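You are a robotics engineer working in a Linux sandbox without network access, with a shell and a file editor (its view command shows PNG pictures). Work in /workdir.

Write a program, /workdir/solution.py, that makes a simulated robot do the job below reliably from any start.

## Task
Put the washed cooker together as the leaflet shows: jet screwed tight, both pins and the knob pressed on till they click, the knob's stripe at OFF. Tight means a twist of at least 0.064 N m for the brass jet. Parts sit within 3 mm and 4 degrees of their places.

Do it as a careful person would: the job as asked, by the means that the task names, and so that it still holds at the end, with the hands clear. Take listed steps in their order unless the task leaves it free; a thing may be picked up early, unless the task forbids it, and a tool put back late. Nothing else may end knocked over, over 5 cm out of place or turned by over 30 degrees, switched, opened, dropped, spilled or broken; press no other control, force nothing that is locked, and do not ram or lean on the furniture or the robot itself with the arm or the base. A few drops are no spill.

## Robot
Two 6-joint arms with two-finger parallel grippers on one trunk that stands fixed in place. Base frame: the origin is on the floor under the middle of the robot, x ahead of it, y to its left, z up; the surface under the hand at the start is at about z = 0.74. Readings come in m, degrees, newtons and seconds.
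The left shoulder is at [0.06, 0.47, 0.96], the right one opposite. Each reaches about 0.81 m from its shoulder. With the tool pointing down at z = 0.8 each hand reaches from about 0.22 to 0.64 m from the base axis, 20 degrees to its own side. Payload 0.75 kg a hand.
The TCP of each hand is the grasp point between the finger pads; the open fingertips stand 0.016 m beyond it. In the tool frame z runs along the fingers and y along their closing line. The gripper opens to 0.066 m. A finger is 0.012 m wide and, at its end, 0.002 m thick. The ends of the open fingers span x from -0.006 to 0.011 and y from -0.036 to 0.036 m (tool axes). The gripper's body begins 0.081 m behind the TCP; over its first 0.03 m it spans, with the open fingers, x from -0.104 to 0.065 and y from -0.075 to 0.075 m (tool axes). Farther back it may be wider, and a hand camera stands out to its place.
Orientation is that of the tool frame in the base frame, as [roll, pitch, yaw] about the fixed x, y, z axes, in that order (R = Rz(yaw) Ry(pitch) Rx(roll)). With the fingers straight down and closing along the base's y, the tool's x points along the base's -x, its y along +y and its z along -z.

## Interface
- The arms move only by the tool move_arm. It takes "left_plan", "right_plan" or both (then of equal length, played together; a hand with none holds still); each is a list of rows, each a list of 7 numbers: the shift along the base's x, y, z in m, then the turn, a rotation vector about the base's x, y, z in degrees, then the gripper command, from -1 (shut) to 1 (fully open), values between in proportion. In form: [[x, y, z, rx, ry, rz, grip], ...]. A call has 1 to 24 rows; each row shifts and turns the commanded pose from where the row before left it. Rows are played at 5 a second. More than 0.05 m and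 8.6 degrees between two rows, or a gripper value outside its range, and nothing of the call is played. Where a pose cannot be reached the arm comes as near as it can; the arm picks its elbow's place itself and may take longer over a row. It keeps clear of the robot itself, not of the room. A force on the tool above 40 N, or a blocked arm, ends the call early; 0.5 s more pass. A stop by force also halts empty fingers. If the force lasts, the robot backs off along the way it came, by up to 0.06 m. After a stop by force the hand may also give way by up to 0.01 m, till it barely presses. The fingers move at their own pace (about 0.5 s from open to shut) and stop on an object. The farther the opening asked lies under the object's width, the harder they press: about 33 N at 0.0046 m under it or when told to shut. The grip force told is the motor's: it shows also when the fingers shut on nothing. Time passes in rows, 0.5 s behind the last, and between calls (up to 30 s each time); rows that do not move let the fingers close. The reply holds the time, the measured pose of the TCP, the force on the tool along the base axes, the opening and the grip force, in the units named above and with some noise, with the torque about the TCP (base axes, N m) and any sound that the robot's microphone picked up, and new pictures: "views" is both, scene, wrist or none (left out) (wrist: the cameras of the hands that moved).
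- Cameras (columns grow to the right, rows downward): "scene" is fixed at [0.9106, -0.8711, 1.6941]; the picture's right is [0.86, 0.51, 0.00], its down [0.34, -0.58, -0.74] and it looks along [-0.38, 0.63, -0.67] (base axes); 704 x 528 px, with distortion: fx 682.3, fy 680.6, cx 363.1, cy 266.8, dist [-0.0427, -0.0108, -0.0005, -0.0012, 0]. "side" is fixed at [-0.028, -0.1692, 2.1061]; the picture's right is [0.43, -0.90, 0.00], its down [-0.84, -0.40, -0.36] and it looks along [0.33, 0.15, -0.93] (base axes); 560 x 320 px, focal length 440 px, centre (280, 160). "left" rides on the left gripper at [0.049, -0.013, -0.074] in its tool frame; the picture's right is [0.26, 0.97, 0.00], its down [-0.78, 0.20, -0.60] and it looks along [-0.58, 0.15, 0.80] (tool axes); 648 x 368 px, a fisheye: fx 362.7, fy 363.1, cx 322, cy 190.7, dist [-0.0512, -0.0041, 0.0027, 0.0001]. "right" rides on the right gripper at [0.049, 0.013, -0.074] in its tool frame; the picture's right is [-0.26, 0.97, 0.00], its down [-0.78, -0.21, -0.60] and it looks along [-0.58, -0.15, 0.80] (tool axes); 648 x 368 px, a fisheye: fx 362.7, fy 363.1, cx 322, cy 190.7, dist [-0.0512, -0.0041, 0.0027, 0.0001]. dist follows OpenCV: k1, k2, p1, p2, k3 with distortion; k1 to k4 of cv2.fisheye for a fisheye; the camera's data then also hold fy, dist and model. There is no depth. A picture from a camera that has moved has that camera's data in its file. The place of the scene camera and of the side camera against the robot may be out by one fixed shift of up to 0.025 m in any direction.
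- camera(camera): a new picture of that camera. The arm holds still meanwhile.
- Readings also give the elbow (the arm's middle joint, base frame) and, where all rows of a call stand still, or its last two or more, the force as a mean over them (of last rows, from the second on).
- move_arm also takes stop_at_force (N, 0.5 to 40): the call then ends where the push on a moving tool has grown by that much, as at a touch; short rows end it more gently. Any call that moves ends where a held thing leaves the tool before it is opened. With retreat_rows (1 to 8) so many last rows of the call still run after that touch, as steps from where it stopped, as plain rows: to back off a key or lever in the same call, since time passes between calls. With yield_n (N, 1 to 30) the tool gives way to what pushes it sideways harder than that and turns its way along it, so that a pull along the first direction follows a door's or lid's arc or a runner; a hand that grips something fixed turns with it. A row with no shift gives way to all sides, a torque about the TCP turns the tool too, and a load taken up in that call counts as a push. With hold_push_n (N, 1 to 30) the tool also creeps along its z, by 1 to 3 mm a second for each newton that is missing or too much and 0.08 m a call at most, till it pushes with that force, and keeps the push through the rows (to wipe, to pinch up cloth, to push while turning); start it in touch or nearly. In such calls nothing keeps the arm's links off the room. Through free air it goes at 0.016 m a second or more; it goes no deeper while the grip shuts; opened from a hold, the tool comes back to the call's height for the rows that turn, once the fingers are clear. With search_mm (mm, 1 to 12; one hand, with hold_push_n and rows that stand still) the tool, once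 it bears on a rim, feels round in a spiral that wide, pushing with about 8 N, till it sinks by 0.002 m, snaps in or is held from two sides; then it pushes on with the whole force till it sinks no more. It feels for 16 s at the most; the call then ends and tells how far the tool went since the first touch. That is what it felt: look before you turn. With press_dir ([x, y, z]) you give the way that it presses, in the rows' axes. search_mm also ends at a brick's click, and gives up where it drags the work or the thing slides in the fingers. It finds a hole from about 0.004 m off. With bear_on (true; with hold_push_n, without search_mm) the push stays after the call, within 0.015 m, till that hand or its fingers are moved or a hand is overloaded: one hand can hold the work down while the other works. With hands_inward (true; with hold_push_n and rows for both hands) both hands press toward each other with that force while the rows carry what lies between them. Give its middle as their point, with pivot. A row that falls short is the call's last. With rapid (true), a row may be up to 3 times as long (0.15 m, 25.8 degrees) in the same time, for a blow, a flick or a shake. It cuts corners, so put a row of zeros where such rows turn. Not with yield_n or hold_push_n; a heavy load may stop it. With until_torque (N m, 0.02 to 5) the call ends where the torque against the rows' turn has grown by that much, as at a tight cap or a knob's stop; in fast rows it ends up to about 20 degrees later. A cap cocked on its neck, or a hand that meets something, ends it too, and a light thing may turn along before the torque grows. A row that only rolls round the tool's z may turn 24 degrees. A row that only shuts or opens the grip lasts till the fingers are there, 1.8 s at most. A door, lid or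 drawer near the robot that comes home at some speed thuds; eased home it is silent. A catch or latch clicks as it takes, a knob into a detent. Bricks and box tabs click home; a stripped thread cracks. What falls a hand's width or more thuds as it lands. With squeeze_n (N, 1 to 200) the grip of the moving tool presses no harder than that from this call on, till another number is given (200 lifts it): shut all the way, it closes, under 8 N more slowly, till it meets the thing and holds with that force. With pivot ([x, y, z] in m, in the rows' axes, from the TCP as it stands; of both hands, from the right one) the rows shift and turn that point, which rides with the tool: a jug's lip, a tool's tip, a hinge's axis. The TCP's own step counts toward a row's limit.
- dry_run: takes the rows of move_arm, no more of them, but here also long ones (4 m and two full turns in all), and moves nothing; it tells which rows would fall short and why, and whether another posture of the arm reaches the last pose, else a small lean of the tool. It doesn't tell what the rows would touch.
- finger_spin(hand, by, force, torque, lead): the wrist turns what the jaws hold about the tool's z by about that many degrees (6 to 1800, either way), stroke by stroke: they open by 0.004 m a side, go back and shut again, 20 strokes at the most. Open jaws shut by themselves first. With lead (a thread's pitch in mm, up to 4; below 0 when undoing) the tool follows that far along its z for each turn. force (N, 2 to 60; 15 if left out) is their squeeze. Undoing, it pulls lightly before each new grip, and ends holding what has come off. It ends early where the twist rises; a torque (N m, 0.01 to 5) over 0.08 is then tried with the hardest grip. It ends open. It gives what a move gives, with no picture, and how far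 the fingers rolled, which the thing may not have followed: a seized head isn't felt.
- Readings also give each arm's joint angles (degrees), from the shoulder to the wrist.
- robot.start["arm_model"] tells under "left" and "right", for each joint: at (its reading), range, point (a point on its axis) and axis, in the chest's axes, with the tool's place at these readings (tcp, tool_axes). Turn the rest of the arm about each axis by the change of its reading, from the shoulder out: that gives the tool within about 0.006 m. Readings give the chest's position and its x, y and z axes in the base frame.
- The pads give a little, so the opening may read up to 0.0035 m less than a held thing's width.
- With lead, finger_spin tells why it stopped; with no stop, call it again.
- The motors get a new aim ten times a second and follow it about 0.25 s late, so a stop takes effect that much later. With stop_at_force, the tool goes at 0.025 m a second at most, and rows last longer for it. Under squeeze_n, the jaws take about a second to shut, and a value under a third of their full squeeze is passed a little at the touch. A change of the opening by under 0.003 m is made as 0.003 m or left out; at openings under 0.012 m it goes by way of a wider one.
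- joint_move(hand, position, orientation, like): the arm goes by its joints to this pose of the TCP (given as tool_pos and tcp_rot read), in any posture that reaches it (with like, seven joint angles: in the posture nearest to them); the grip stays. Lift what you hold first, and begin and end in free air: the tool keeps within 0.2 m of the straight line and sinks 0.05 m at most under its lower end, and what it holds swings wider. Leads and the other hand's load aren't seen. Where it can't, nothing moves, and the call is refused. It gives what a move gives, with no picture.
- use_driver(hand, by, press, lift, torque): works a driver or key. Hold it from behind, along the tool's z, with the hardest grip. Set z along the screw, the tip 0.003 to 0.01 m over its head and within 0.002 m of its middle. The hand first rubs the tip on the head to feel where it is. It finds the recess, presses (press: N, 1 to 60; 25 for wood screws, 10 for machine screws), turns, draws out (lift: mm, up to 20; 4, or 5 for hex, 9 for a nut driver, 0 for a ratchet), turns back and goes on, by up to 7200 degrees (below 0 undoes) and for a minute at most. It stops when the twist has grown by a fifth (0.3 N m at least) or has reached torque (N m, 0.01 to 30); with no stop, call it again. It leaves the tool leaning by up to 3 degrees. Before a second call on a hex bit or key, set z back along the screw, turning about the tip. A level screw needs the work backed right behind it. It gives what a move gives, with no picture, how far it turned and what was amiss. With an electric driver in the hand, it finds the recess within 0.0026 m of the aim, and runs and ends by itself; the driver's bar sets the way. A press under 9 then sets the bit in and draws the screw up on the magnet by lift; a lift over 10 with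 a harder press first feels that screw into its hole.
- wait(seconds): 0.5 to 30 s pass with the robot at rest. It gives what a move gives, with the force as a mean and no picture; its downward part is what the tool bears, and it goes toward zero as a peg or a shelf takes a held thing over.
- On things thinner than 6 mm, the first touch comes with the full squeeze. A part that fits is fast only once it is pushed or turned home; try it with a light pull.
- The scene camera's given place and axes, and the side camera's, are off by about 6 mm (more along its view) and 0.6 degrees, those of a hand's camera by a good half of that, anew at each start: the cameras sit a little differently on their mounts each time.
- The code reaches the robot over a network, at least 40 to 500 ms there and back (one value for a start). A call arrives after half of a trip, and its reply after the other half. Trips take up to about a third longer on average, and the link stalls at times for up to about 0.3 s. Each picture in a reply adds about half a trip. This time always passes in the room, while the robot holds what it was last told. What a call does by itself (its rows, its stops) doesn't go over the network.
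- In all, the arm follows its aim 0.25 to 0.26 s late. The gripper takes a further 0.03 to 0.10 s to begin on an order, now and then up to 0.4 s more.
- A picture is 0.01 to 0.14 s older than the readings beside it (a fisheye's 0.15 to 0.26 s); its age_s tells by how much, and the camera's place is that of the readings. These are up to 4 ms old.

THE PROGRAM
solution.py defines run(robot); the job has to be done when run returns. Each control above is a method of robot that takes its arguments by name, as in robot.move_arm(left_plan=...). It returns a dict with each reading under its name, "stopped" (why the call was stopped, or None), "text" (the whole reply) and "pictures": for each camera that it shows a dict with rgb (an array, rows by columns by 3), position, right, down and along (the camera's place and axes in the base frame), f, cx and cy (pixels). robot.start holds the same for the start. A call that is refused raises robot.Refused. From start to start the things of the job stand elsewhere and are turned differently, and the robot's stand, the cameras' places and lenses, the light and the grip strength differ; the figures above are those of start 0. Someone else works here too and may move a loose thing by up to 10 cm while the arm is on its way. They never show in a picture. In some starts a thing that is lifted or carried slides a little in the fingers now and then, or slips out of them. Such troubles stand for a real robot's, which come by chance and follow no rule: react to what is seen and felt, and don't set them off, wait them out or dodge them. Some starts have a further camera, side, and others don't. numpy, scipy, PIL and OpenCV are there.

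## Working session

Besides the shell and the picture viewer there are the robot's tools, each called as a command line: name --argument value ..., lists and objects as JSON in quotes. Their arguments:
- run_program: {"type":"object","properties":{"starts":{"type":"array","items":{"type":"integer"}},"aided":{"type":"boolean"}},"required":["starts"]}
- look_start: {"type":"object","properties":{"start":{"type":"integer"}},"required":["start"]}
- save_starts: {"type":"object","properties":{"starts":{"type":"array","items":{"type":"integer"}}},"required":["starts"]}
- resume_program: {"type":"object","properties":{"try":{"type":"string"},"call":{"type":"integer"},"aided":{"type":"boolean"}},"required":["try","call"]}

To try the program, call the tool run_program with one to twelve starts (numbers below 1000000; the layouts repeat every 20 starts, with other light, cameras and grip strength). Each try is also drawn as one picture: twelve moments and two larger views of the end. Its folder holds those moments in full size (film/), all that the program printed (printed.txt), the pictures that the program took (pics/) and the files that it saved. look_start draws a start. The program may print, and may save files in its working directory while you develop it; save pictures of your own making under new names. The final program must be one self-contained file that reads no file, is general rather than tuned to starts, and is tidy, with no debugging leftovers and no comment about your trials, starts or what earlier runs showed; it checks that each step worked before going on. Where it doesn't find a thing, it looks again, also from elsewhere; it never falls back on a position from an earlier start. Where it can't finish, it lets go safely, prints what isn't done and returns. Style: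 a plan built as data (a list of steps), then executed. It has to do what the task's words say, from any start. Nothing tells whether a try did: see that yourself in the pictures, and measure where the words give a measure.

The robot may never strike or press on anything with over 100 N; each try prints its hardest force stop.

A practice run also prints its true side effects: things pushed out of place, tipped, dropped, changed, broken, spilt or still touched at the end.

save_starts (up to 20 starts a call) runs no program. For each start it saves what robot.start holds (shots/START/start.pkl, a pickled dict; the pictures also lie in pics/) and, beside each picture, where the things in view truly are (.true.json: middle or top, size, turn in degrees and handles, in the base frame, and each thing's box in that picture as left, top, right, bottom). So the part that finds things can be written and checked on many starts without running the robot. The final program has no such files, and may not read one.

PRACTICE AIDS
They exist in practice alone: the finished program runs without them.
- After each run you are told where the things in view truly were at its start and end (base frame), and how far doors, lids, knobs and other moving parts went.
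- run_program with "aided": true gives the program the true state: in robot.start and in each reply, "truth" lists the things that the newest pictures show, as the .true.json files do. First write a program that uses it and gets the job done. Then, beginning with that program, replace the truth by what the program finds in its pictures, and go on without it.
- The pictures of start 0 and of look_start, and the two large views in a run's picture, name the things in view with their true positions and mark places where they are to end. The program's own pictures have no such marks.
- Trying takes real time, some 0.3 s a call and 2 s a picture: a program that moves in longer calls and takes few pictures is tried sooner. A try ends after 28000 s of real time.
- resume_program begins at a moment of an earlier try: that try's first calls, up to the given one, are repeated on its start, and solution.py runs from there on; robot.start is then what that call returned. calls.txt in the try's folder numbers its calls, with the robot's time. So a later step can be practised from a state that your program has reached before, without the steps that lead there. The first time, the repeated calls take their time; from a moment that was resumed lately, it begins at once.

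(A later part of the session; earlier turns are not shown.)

View /workdir/tmp/a.png

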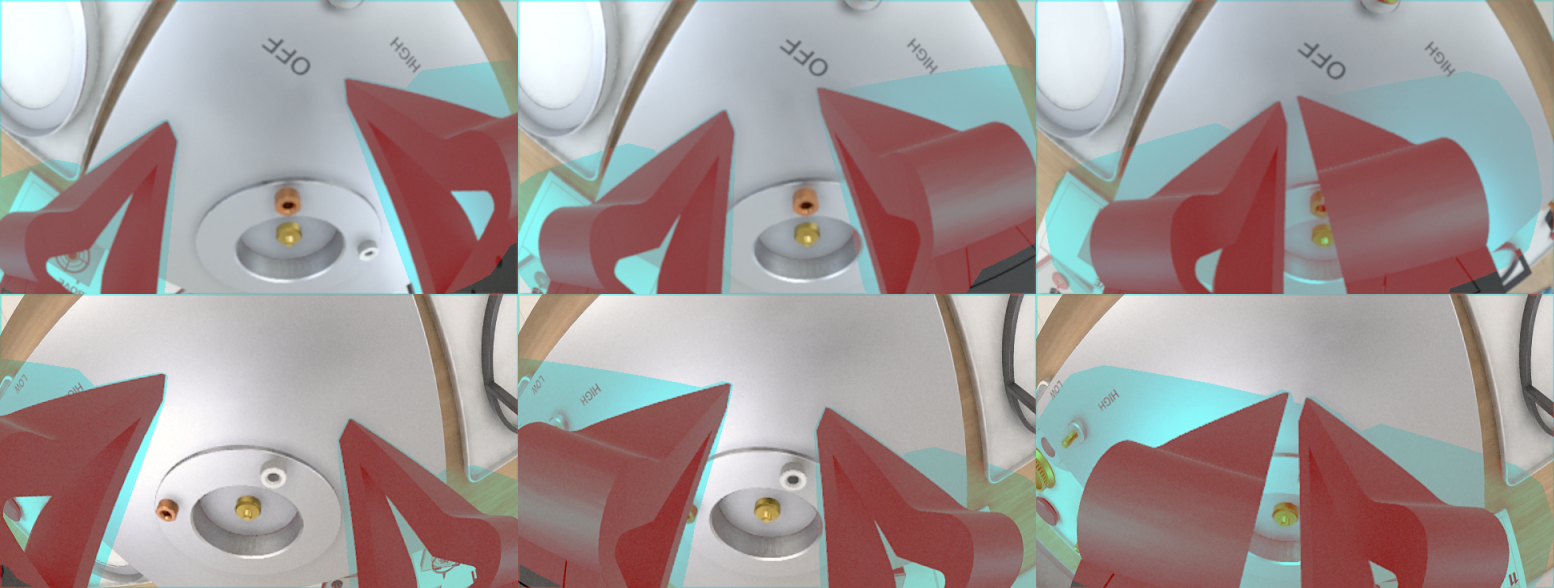

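```bash
cd /workdir; ls; wc -l src/*.py dev/*.py; ls runs
```

```text
dev
pics
runs
shots
solution.py
src
start0
tmp
   92 src/a_geometry.py
  116 src/b_shapes.py
  162 src/c_view.py
  186 src/d_arm.py
   12 dev/b2.py
   24 dev/b3.py
   42 dev/base0.py
   98 dev/bodyfit.py
   17 dev/core.py
   18 dev/fing.py
   45 dev/fing2.py
   22 dev/jx.py
   12 dev/kin0.py
   24 dev/lay.py
   10 dev/mont.py
   10 dev/plot.py
   17 dev/sheet.py
    8 dev/t1.py
   36 dev/vis0.py
  951 total
002_start1
003_start0
004_start10
005_start2
006_start9
007_start9
008_start9
009_start9
010_start9
011_start9
```

```bash
cd /workdir; cat src/a_geometry.py src/b_shapes.py
```

```text
import cv2
import numpy as np
from scipy.optimize import least_squares
from scipy.spatial.transform import Rotation

MM = 0.001
DEG = np.pi / 180
UP = np.array([0.0, 0.0, 1.0])


class Trouble(Exception):
    """A step could not be done."""


# ---------------------------------------------------------------- poses (4 x 4)

def frame(at=(0, 0, 0), axes=np.eye(3)):
    pose = np.eye(4)
    pose[:3, :3], pose[:3, 3] = axes, at
    return pose


def spin(rotvec):
    return cv2.Rodrigues(np.asarray(rotvec, float))[0]


def rotvec(axes):
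    return Rotation.from_matrix(axes).as_rotvec()


def about(axis, degrees):
    return spin(np.eye(3)["xyz".index(axis)] * degrees * DEG)


def upright(at, yaw=0.0):
    return frame(at, about("z", yaw))


def inverse(pose):
    return frame(-pose[:3, :3].T @ pose[:3, 3], pose[:3, :3].T)


def carry(pose, points):
    return np.asarray(points, float) @ pose[:3, :3].T + pose[:3, 3]


def nudged(pose, twist):
    """The pose shifted by twist[:3] and turned about its own origin by twist[3:]."""
    return frame(pose[:3, 3] + twist[:3], spin(twist[3:]) @ pose[:3, :3])


def shifted(pose, by):
    return frame(pose[:3, 3] + by, pose[:3, :3])


def gap(start, end):
    """The twist that takes one pose to another."""
    return np.r_[end[:3, 3] - start[:3, 3], rotvec(end[:3, :3] @ start[:3, :3].T)]


def heading(vector):
    return np.arctan2(vector[1], vector[0]) / DEG


def yaw_of(pose):
    return heading(pose[:3, 0])


def tilt_of(pose):
    return np.arccos(np.clip(pose[2, 2], -1, 1)) / DEG


def wrap(degrees, period=360):
    return (degrees + period / 2) % period - period / 2


def flat(vector):
    return float(np.hypot(vector[0], vector[1]))


def unit(vectors):
    return vectors / (np.linalg.norm(vectors, axis=-1, keepdims=True) + 1e-12)


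def squared_up(axes):
    u, _, v = np.linalg.svd(np.array(axes, float))
    return u @ v


def spread(*sigmas):
    """Standard deviations of a pose: three in mm, three in degrees."""
    return np.array(sigmas, float) * ([MM] * 3 + [DEG] * 3)


# ---------------------------------------------------------------- shapes (sizes in mm)

SKIN = 0.35 * MM


def line(a, b, step):
    """Points along a straight edge, and its direction at each."""
    count = max(1, int(np.linalg.norm(b - a) / step))
    return a + (b - a) * ((np.arange(count) + 0.5) / count)[:, None], np.tile(unit(b - a), (count, 1))


def slab(points, eye, low, high):
    """The stretch (0 to 1) of each sight line that runs between two heights."""
    rise = eye[2] - points[:, 2]
    rise = np.where(abs(rise) < 1e-9, 1e-9, rise)
    a, b = (low + SKIN - points[:, 2]) / rise, (high - SKIN - points[:, 2]) / rise
    return np.maximum(np.minimum(a, b), 0), np.minimum(np.maximum(a, b), 1)


class Round:
    """A disc, ring or cone. Rims: T and B are its top and bottom, t and b its bore's, S its sides."""

    def __init__(self, low, high, radius, bore=0, top=None, at=(0, 0), colour="grey", rims="TBtbS"):
        self.low, self.high, self.radius, self.bore = low * MM, high * MM, radius * MM, bore * MM
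        self.top = self.radius if top is None else top * MM
        self.at, self.colour, self.rims = np.r_[at, 0] * MM, colour, rims

    def circle(self, radius, height, step):
        count = int(np.clip(2 * np.pi * radius / step, 10, 72))
        angle = np.arange(count) * 2 * np.pi / count
        out = np.c_[np.cos(angle), np.sin(angle), np.zeros(count)]
        return self.at + radius * out + height * UP, np.cross(UP, out)

    def edges(self, eye, step):
        rims = dict(T=(self.top, self.high), B=(self.radius, self.low),
                    t=(self.bore, self.high), b=(self.bore, self.low))
        found = [self.circle(*rim, step) for key, rim in rims.items() if key in self.rims and rim[0]]
        away = eye - self.at
        if "S" in self.rims and flat(away) > 1.5 * self.radius:
            for side in (-1, 1):
                out = about("z", heading(away) + side * np.arccos(self.radius / flat(away)) / DEG)[:, 0]
                found.append(line(self.at + self.radius * out + self.low * UP,
                                  self.at + self.top * out + self.high * UP, step))
        return found

    def skin(self, step):
        levels = (0.25, 0.75)
        top = [self.circle(self.bore + k * (self.top - self.bore), self.high, step)[0] for k in levels]
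        wall = [self.circle(self.radius + k * (self.top - self.radius),
                            self.low + k * (self.high - self.low), step)[0] for k in levels]
        return np.vstack(top + wall)

    def hides(self, points, eye):
        first, last = slab(points, eye, self.low, self.high)
        start, way = (points - self.at)[:, :2], (eye - points)[:, :2]
        nearest = np.clip(-(start * way).sum(1) / ((way * way).sum(1) + 1e-12), first, last)
        near, a, b = (np.linalg.norm(start + way * t[:, None], axis=1) for t in (nearest, first, last))
        return (first < last) & (near < min(self.radius, self.top) - SKIN) & (np.maximum(a, b) > self.bore + SKIN)


class Prism:
    """An upright prism on a convex outline that runs anticlockwise."""

    def __init__(self, low, high, outline, colour="grey", rims="TBS"):
        self.low, self.high, self.colour, self.rims = low * MM, high * MM, colour, rims
        self.corners = np.c_[outline, np.zeros(len(outline))] * MM
        self.next = np.roll(self.corners, -1, 0)

    def edges(self, eye, step):
        found = []
        for a, b in zip(self.corners, self.next):
            low, high = self.low * UP, self.high * UP
            ends = dict(T=(a + high, b + high), B=(a + low, b + low), S=(a + low, a + high))
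            found += [line(*ends[key], max(step, np.linalg.norm(b - a) / 40)) for key in self.rims]
        return found

    def skin(self, step):
        middle = self.corners.mean(0)
        rim = np.vstack([line(a, b, step)[0] for a, b in zip(self.corners, self.next)])
        return np.vstack([(rim + middle) / 2 + self.high * UP, rim + (self.low + self.high) / 2 * UP])

    def hides(self, points, eye):
        first, last = slab(points, eye, self.low, self.high)
        for a, b in zip(self.corners, self.next):
            out = unit(np.cross(b - a, UP))
            outside, rate = (points - a) @ out + SKIN, (eye - points) @ out
            crossing = -outside / np.where(abs(rate) < 1e-9, 1e-9, rate)
            first = np.where(rate < 0, np.maximum(first, crossing), first)
            last = np.where(rate < 0, last, np.minimum(last, crossing))
        return first < last


def box(x0, x1, y0, y1, yaw=0):
    return np.array([(x0, y0), (x1, y0), (x1, y1), (x0, y1)]) @ about("z", yaw)[:2, :2].T


def polygon(radius, sides):
    return np.array([about("z", k * 360 / sides)[:2, 0] * radius for k in range(sides)])


def hidden(solids, pose, points, eye):
    """Which points the solids, standing at pose, hide from the eye."""
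    back = inverse(pose)
    points, eye = carry(back, points), carry(back, eye)
    return np.any([solid.hides(points, eye) for solid in solids], 0)


def outline(solids, pose, eye, step):
    """The visible edges of the solids, in their own frame: points and directions."""
    eye = carry(inverse(pose), eye)
    edges = [edge for solid in solids for edge in solid.edges(eye, step)]
    points, ways = (np.vstack(column) for column in zip(*edges))
    seen = ~hidden(solids, np.eye(4), points, eye)
    return points[seen], ways[seen]
```

```bash
cd /workdir; cat src/c_view.py src/d_arm.py
```

```text
# ---------------------------------------------------------------- pictures

# One finger in the tool frame (mm; y counts from its inner face): its crisp edges, and its bulk.
FINGER_EDGES = np.array([[(7.2, 0, 15.5), (-0.9, 0, 15.5)],
                         [(-2.5, 0.2, 13.1), (-11.3, 2.6, -11.6)],
                         [(8.3, 3.2, 13.9), (11.7, 9.8, -2.4)]]) * MM
FINGER_BULK = [np.array(points) * MM for points in (
    [(8, 0, 15.5), (8, 2.6, 15.5), (-1.7, 0, 15.5), (-1.7, 2.6, 15.5),
     (22, 0, -52), (22, 30, -52), (-26, 5, -52), (-26, 30, -52)],
    [(20 + 15 * np.cos(a), y, -48 + 15 * np.sin(a)) for a in np.arange(12) * np.pi / 6 for y in (0, 32)])]


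def on_fingers(points, opening):
    """Points of one finger, laid on both."""
    return [(points + [0, opening / 2, 0]) * [1, side, 1] for side in (1, -1)]


def sample(image, pixels):
    """The image at these pixels, and 0 outside it."""
    grid = np.asarray(pixels, np.float32).reshape(-1, 2)
    count = len(grid)
    grid = np.pad(grid, ((0, -count % 256), (0, 0))).reshape(-1, 256, 2)
    values = cv2.remap(image, grid, None, cv2.INTER_LINEAR)
    return values.reshape(-1, *image.shape[2:])[:count].reshape(*np.shape(pixels)[:-1], *image.shape[2:])


class View:
    """A picture of a hand's fisheye camera, taken from a known pose."""

    def __init__(self, picture, pose):
        self.rgb, self.pose = picture["rgb"], pose
        self.focal = np.array([picture["f"], picture["fy"]])
        self.centre = np.array([picture["cx"], picture["cy"]])
        self.dist = np.array(picture["dist"][:4])
        self.image = cv2.GaussianBlur(self.rgb.astype(np.float32), (0, 0), 0.7)
        self.free = np.pad(np.ones(np.array(self.rgb.shape[:2]) - 4, np.float32), 2)
        self.blockers = []

    @property
    def eye(self):
        return self.pose[:3, 3]

    def bend(self, angle):
        return 1 + angle ** 2 * np.polyval(self.dist[::-1], angle ** 2)

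    def project(self, points):
        local = (points - self.eye) @ self.pose[:3, :3]
        off = np.hypot(local[..., 0], local[..., 1]) + 1e-12
        angle = np.minimum(np.arctan2(off, local[..., 2]), 1.5)
        return local[..., :2] * (angle * self.bend(angle) / off)[..., None] * self.focal + self.centre

    def ray(self, pixels):
        off = (np.asarray(pixels, float) - self.centre) / self.focal
        angle = bent = np.linalg.norm(off, axis=-1, keepdims=True) + 1e-12
        for _ in range(8):
            angle = bent / self.bend(angle)
        return np.concatenate([off / bent * np.sin(angle), np.cos(angle)], -1) @ self.pose[:3, :3].T

    def on_level(self, pixels, height):
        ray = self.ray(pixels)
        return self.eye + ray * ((height - self.eye[2]) / np.minimum(ray[..., 2:], -1e-3))

    def mask_fingers(self, tool, opening):
        for bulk in FINGER_BULK:
            for finger in on_fingers(bulk, opening):
                between = np.linspace(0, 1, 9)[:, None, None, None]
                cloud = (finger[:, None] * between + finger[None] * (1 - between)).reshape(-1, 3)
                hull = cv2.convexHull(np.round(self.project(carry(tool, cloud))).astype(np.int32))
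                cv2.fillConvexPoly(self.free, hull, 0)
                cv2.polylines(self.free, [hull], True, 0, 4)

    def sees(self, points):
        seen = sample(self.free, self.project(points)) > 0.99
        for solids, pose in self.blockers:
            seen &= ~hidden(solids, pose, points, self.eye)
        return seen

    def across(self, points, ways):
        """Where edge points fall in the picture, and the direction across each edge."""
        pixels = self.project(points)
        along = unit(self.project(points + ways * 0.1 * MM) - pixels)
        return pixels, along[..., ::-1] * [1, -1]

    def find_edges(self, pixels, normals, reach):
        """For each point: how far along its normal the likeliest edge lies, and how clear it is."""
        steps = np.arange(-reach - 1.5, reach + 1.51, 0.5)
        comb = pixels[:, None] + normals[:, None] * steps[:, None]
        along = (normals[:, ::-1] * [1, -1])[:, None]
        profile = sum(sample(self.image, comb + k * along) for k in (-1, 0, 1)) / 3
        free = sample(self.free, comb) > 0.99
        slope = np.linalg.norm(profile[:, 2:] - profile[:, :-2], axis=2)
        slope *= 140 / (40 + (profile[:, 2:] + profile[:, :-2]).mean(2) / 2)
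        left, middle, right = slope[:, :-2], slope[:, 1:-1], slope[:, 2:]
        peak = (middle >= left) & (middle > right) & free[:, :-4] & free[:, 4:]
        merit = peak * np.minimum(middle, 25 + middle / 10) * np.exp(-(steps[2:-2] / reach) ** 2)
        best = np.arange(len(pixels)), merit.argmax(1)
        curve = np.minimum(left[best] - 2 * middle[best] + right[best], -1e-6)
        offset = steps[2:-2][best[1]] + np.clip(0.25 * (left[best] - right[best]) / curve, -0.25, 0.25)
        return offset, np.clip((middle[best] - 3) / 10, 0, 1) * peak[best]


class Fit:
    """A shape's pose as pictures show it."""

    def __init__(self, pose, matched=0.0, expected=0, information=None):
        self.pose, self.matched, self.expected, self.information = pose, matched, expected, information
        self.share = matched / max(expected, 12)


def fit_edges(views, edges_of, pose, sigma, reaches, start=None):
    """Moves a shape till its edges lie on those in the pictures; sigma is how far the pose may be off.

    edges_of(view, pose) gives the edges that should show; reaches are the search widths in pixels.
    """
    sigma = np.asarray(sigma)
    loose = sigma if sigma.ndim == 2 else np.diag(sigma)
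    twist = np.zeros(6) if start is None else np.linalg.lstsq(loose, gap(pose, start), rcond=None)[0]
    fit = Fit(pose)
    for reach in reaches:
        now = nudged(pose, loose @ twist)
        offsets, weights, slopes = [], [], []
        for view in views:
            points, ways = edges_of(view, now)
            points, ways = carry(now, points), ways @ now[:3, :3].T
            seen = view.sees(points)
            if not seen.any():
                continue
            points = points[seen]
            pixels, normals = view.across(points, ways[seen])
            offset, weight = view.find_edges(pixels, normals, reach)
            rate = np.stack([((view.project(points + 0.1 * MM * axis) - pixels) * normals).sum(1)
                             for axis in np.eye(3)], 1) / (0.1 * MM)
            offsets.append(offset)
            weights.append(weight)
            slopes.append(np.c_[rate, np.cross(points - now[:3, 3], rate)])
        if not offsets:
            return Fit(pose)
        offset, weight, slope = np.concatenate(offsets), np.concatenate(weights), np.vstack(slopes)
        scale, step = max(reach / 4, 0.7), np.zeros(6)
        for soft in (3, 2, 1.5, 1, 1):
            miss = offset - slope @ loose @ step
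            trust = weight / (1 + (miss / (soft * scale)) ** 2) / (1.5 * scale) ** 2
            information = slope.T @ (slope * trust[:, None])
            step = np.linalg.solve(loose.T @ information @ loose + np.eye(6),
                                   loose.T @ slope.T @ (trust * offset) - twist)
        miss = offset - slope @ loose @ step
        twist = twist + step
        fit = Fit(nudged(pose, loose @ twist), (weight * np.exp(-miss ** 2 / 2)).sum(), len(miss), information)
    return fit


def edges_of(solids):
    def edges(view, pose):
        pixel = np.linalg.norm(view.eye - pose[:3, 3]) / view.focal[0]
        return outline(solids, pose, view.eye, 3.5 * pixel)
    return edges


def fit_shape(views, solids, pose, sigma, reaches=(6, 4, 3, 2.5, 2), start=None):
    return fit_edges(views, edges_of(solids), pose, sigma, reaches, start)


# ---------------------------------------------------------------- the arms

JOINTS = [0, 1, 3, 4, 5, 6]
STIFFNESS = np.array([43, 290, 240, 10.4, 40, 10.4])        # N m / rad
FULL_OPENING = 66 * MM
REACH = 0.588                                               # shoulder to wrist, the elbow still bent
HAND = 0.2                                                  # wrist to TCP
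# How far the arm may differ from its readings: joint zeros, joint sag per N m, the tool's seat.
ERROR_SIZE = np.r_[np.array([0.7, 1, 1, 3, 3, 3, 0.08, 0.15, 0.5]) * DEG, spread(2, 2, 2, 0.3, 0.3, 0.3)]


def hand_axes(azimuth, lean=0.0):
    """Fingers down, leaning toward the azimuth; they close across it, level."""
    return about("z", azimuth) @ about("y", 180 - lean)


class Chain:
    """An arm's kinematics, as read or corrected by its calibrated errors."""

    def __init__(self, model, chest):
        self.zero = np.array(model["at"])[JOINTS] * DEG
        self.limits = np.array(model["range"])[JOINTS] * DEG
        self.axes = unit(np.array(model["axis"])[JOINTS])
        self.points = np.array(model["point"])[JOINTS] + chest
        self.tool = frame(np.array(model["tcp"]) + chest, squared_up(model["tool_axes"]).T)
        self.shoulder = self.points[1]

    def links(self, joints):
        pose, axes, points = np.eye(4), [], []
        for axis, point, angle in zip(self.axes, self.points, joints - self.zero):
            axes.append(pose[:3, :3] @ axis)
            points.append(carry(pose, point))
            turn = spin(axis * angle)
            pose = pose @ frame(point - turn @ point, turn)
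        pose, axes, points = pose @ self.tool, np.array(axes), np.array(points)
        return pose, np.c_[np.cross(axes, pose[:3, 3] - points), axes].T, points

    def weight_torques(self, joints):
        """Roughly what the arm's weight puts on the shoulder, the elbow and the wrist."""
        pose, jacobian, points = self.links(joints)
        masses = [(points[1] + points[2]) / 2, points[3], (points[4] + pose[:3, 3]) / 2]
        return np.array([sum(np.cross(mass - points[joint], -8.5 * UP) @ jacobian[3:, joint] for mass in masses[k:])
                         for k, joint in enumerate((1, 2, 4))])

    def pose(self, joints, errors=None):
        if errors is None:
            return self.links(joints)[0]
        true = joints + errors[:6]
        true[[1, 2, 4]] += errors[6:9] * self.weight_torques(joints)
        return self.links(true)[0] @ frame(errors[9:12], spin(errors[12:]))

    def solve(self, pose, joints, errors=None):
        """The joints, near the given ones, that put the tool at this pose; None if there are none."""
        for _ in range(40):
            miss = gap(self.pose(joints, errors), pose)
            if np.linalg.norm(miss) < 1e-5:
                inside = (joints > self.limits[:, 0] + 2 * DEG) & (joints < self.limits[:, 1] - 2 * DEG)
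                return joints if inside.all() and joints[2] > 20 * DEG else None
            jacobian = self.links(joints)[1]
            step = np.linalg.solve(jacobian.T @ jacobian + 1e-6 * np.eye(6), jacobian.T @ miss)
            joints = joints + step * min(1, 0.3 / abs(step).max())
            joints[2] = max(joints[2], 15 * DEG)
        return None


class Arm:
    """One arm and its camera. Poses are true ones; the joints are steered to make up for their errors."""

    def __init__(self, robot, side):
        self.robot, self.side = robot, side
        self.chain = Chain(robot.start["arm_model"][side], np.array(robot.start["chest position"]))
        self.errors = np.zeros(15)
        self.read(robot.start)
        picture = robot.start["pictures"][side]
        camera = frame(picture["position"], squared_up([picture[k] for k in ("right", "down", "along")]).T)
        self.mount = inverse(self.chain.pose(self.joints)) @ camera
        self.grip = FULL_OPENING
        self.bias = np.array([0, -0.6, -0.3, 0, 0, 0]) * DEG      # command less the joints it brings about
        self.take_command()

    def read(self, reply):
        self.reply = reply
        coarse = np.array(reply[self.side + "_joint angles"])[JOINTS] * DEG
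        told = frame(reply[self.side + "_tool_pos"],
                     Rotation.from_euler("xyz", reply[self.side + "_tcp_rot"], degrees=True).as_matrix())
        pose, jacobian, _ = self.chain.links(coarse)
        trust = 1 / spread(0.06, 0.06, 0.06, 0.04, 0.04, 0.04)
        self.joints = coarse + np.linalg.lstsq(np.r_[jacobian * trust[:, None], np.eye(6) / (0.04 * DEG)],
                                               np.r_[gap(pose, told) * trust, np.zeros(6)], rcond=None)[0]
        self.opening = reply[self.side + "_opening"]
        self.force = np.array(reply.get(self.side + "_mean force", reply[self.side + "_contact_force"]))
        self.torque = np.array(reply[self.side + "_torque"])

    @property
    def tool(self):
        return self.chain.pose(self.joints, self.errors)

    def take_command(self):
        """Sets the robot's commanded pose to a known one, where the hand is now (in free air)."""
        self.goal, self.command = self.joints, self.chain.pose(self.joints + self.bias)
        angles = np.round(Rotation.from_matrix(self.command[:3, :3]).as_euler("xyz", degrees=True), 2)
        self.command = frame(np.round(self.command[:3, 3], 4),
                             Rotation.from_euler("xyz", angles, degrees=True).as_matrix())
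        self.read(self.robot.joint_move(hand=self.side, position=self.command[:3, 3].tolist(),
                                        orientation=angles.tolist(),
                                        like=np.insert(self.joints / DEG, 2, 0).tolist()))

    def play(self, commands, **options):
        """Plays joint commands, one a row. Tells why the robot stopped early, if it did."""
        grip = float(np.clip(2 * self.grip / FULL_OPENING - 1, -1, 1))
        rows, poses = [], [self.command]
        for command in commands:
            pose = self.chain.pose(command)
            size = gap(poses[-1], pose)
            pieces = int(max(np.linalg.norm(size[:3]) / 0.045, np.linalg.norm(size[3:]) / (8 * DEG))) + 1
            for left in range(pieces, 0, -1):
                twist = gap(poses[-1], pose) / left
                row = np.r_[np.round(twist[:3], 4), np.round(twist[3:] / DEG, 2)]
                poses.append(nudged(poses[-1], row * ([1] * 3 + [DEG] * 3)))
                rows.append(row.tolist() + [grip])
        for first in range(0, len(rows), 24):
            self.read(self.robot.move_arm(**{self.side + "_plan": rows[first:first + 24]}, **options))
            self.command = poses[min(first + 24, len(rows))]
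            if self.reply["stopped"]:
                self.goal, self.command = self.joints, self.chain.pose(self.joints + self.bias)
                return self.reply["stopped"]
        return None

    def solve(self, pose):
        return self.chain.solve(pose, self.goal, self.errors)

    def route(self, poses, step):
        """Joints along straight lines through these poses, step apart."""
        joints, here = [self.goal], self.chain.pose(self.goal, self.errors)
        for pose in poses:
            twist = gap(here, pose)
            count = int(max(np.linalg.norm(twist[:3]) / step, np.linalg.norm(twist[3:]) / min(5 * step, 7 * DEG))) + 1
            end = self.chain.solve(pose, joints[-1], self.errors)
            if end is None:
                raise Trouble(f"the {self.side} arm cannot reach {np.round(pose[:3, 3], 3)}")
            for k in range(1, count):
                between = self.chain.solve(nudged(here, twist * k / count), joints[-1], self.errors)
                joints.append(joints[-1] + (end - joints[-1]) / (count - k + 1) if between is None else between)
            joints.append(end)
            here = pose
        return joints[1:]

    def move(self, *poses, step=25 * MM, **options):
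        route = self.route(poses, step)
        self.goal = route[-1]
        return self.play([joints + self.bias for joints in route], **options)

    def rest(self, rows=1, **options):
        return self.play([self.goal + self.bias] * rows, **options)

    def set_grip(self, opening, **options):
        self.grip = opening
        return self.rest(3, **options)

    def settle(self, pose, within=1.5 * MM, tries=5):
        """Comes down onto a pose, always the same way so that friction repeats, till it is met."""
        out = unit((pose[:3, 3] - self.chain.shoulder) * [1, 1, 0])
        aside = shifted(pose, (-7 * out + 10 * np.cross(UP, out) + 18 * UP) * MM)
        for _ in range(tries):
            route = self.route([aside], 15 * MM)
            self.goal = route[-1]
            route += self.route([pose], 2.5 * MM)
            self.goal = route[-1]
            stopped = self.play([joints + self.bias for joints in route])
            if stopped:
                return stopped
            miss = gap(self.tool, pose)
            if flat(miss) < within and abs(miss[2]) < max(2 * within, 1.5 * MM) and flat(miss[3:]) < 0.8 * DEG:
                break
            self.bias = np.clip(self.bias + 0.85 * (self.goal - self.joints), -3 * DEG, 3 * DEG)
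        return None

    def look(self):
        picture = self.robot.camera(camera=self.side)["pictures"][self.side]
        told = frame(picture["position"], squared_up([picture[k] for k in ("right", "down", "along")]).T)
        view = View(picture, self.tool @ self.mount)
        view.tool, view.joints, view.opening, view.told = self.tool, self.joints, self.opening, told
        view.mask_fingers(view.tool, view.opening)
        return view
```

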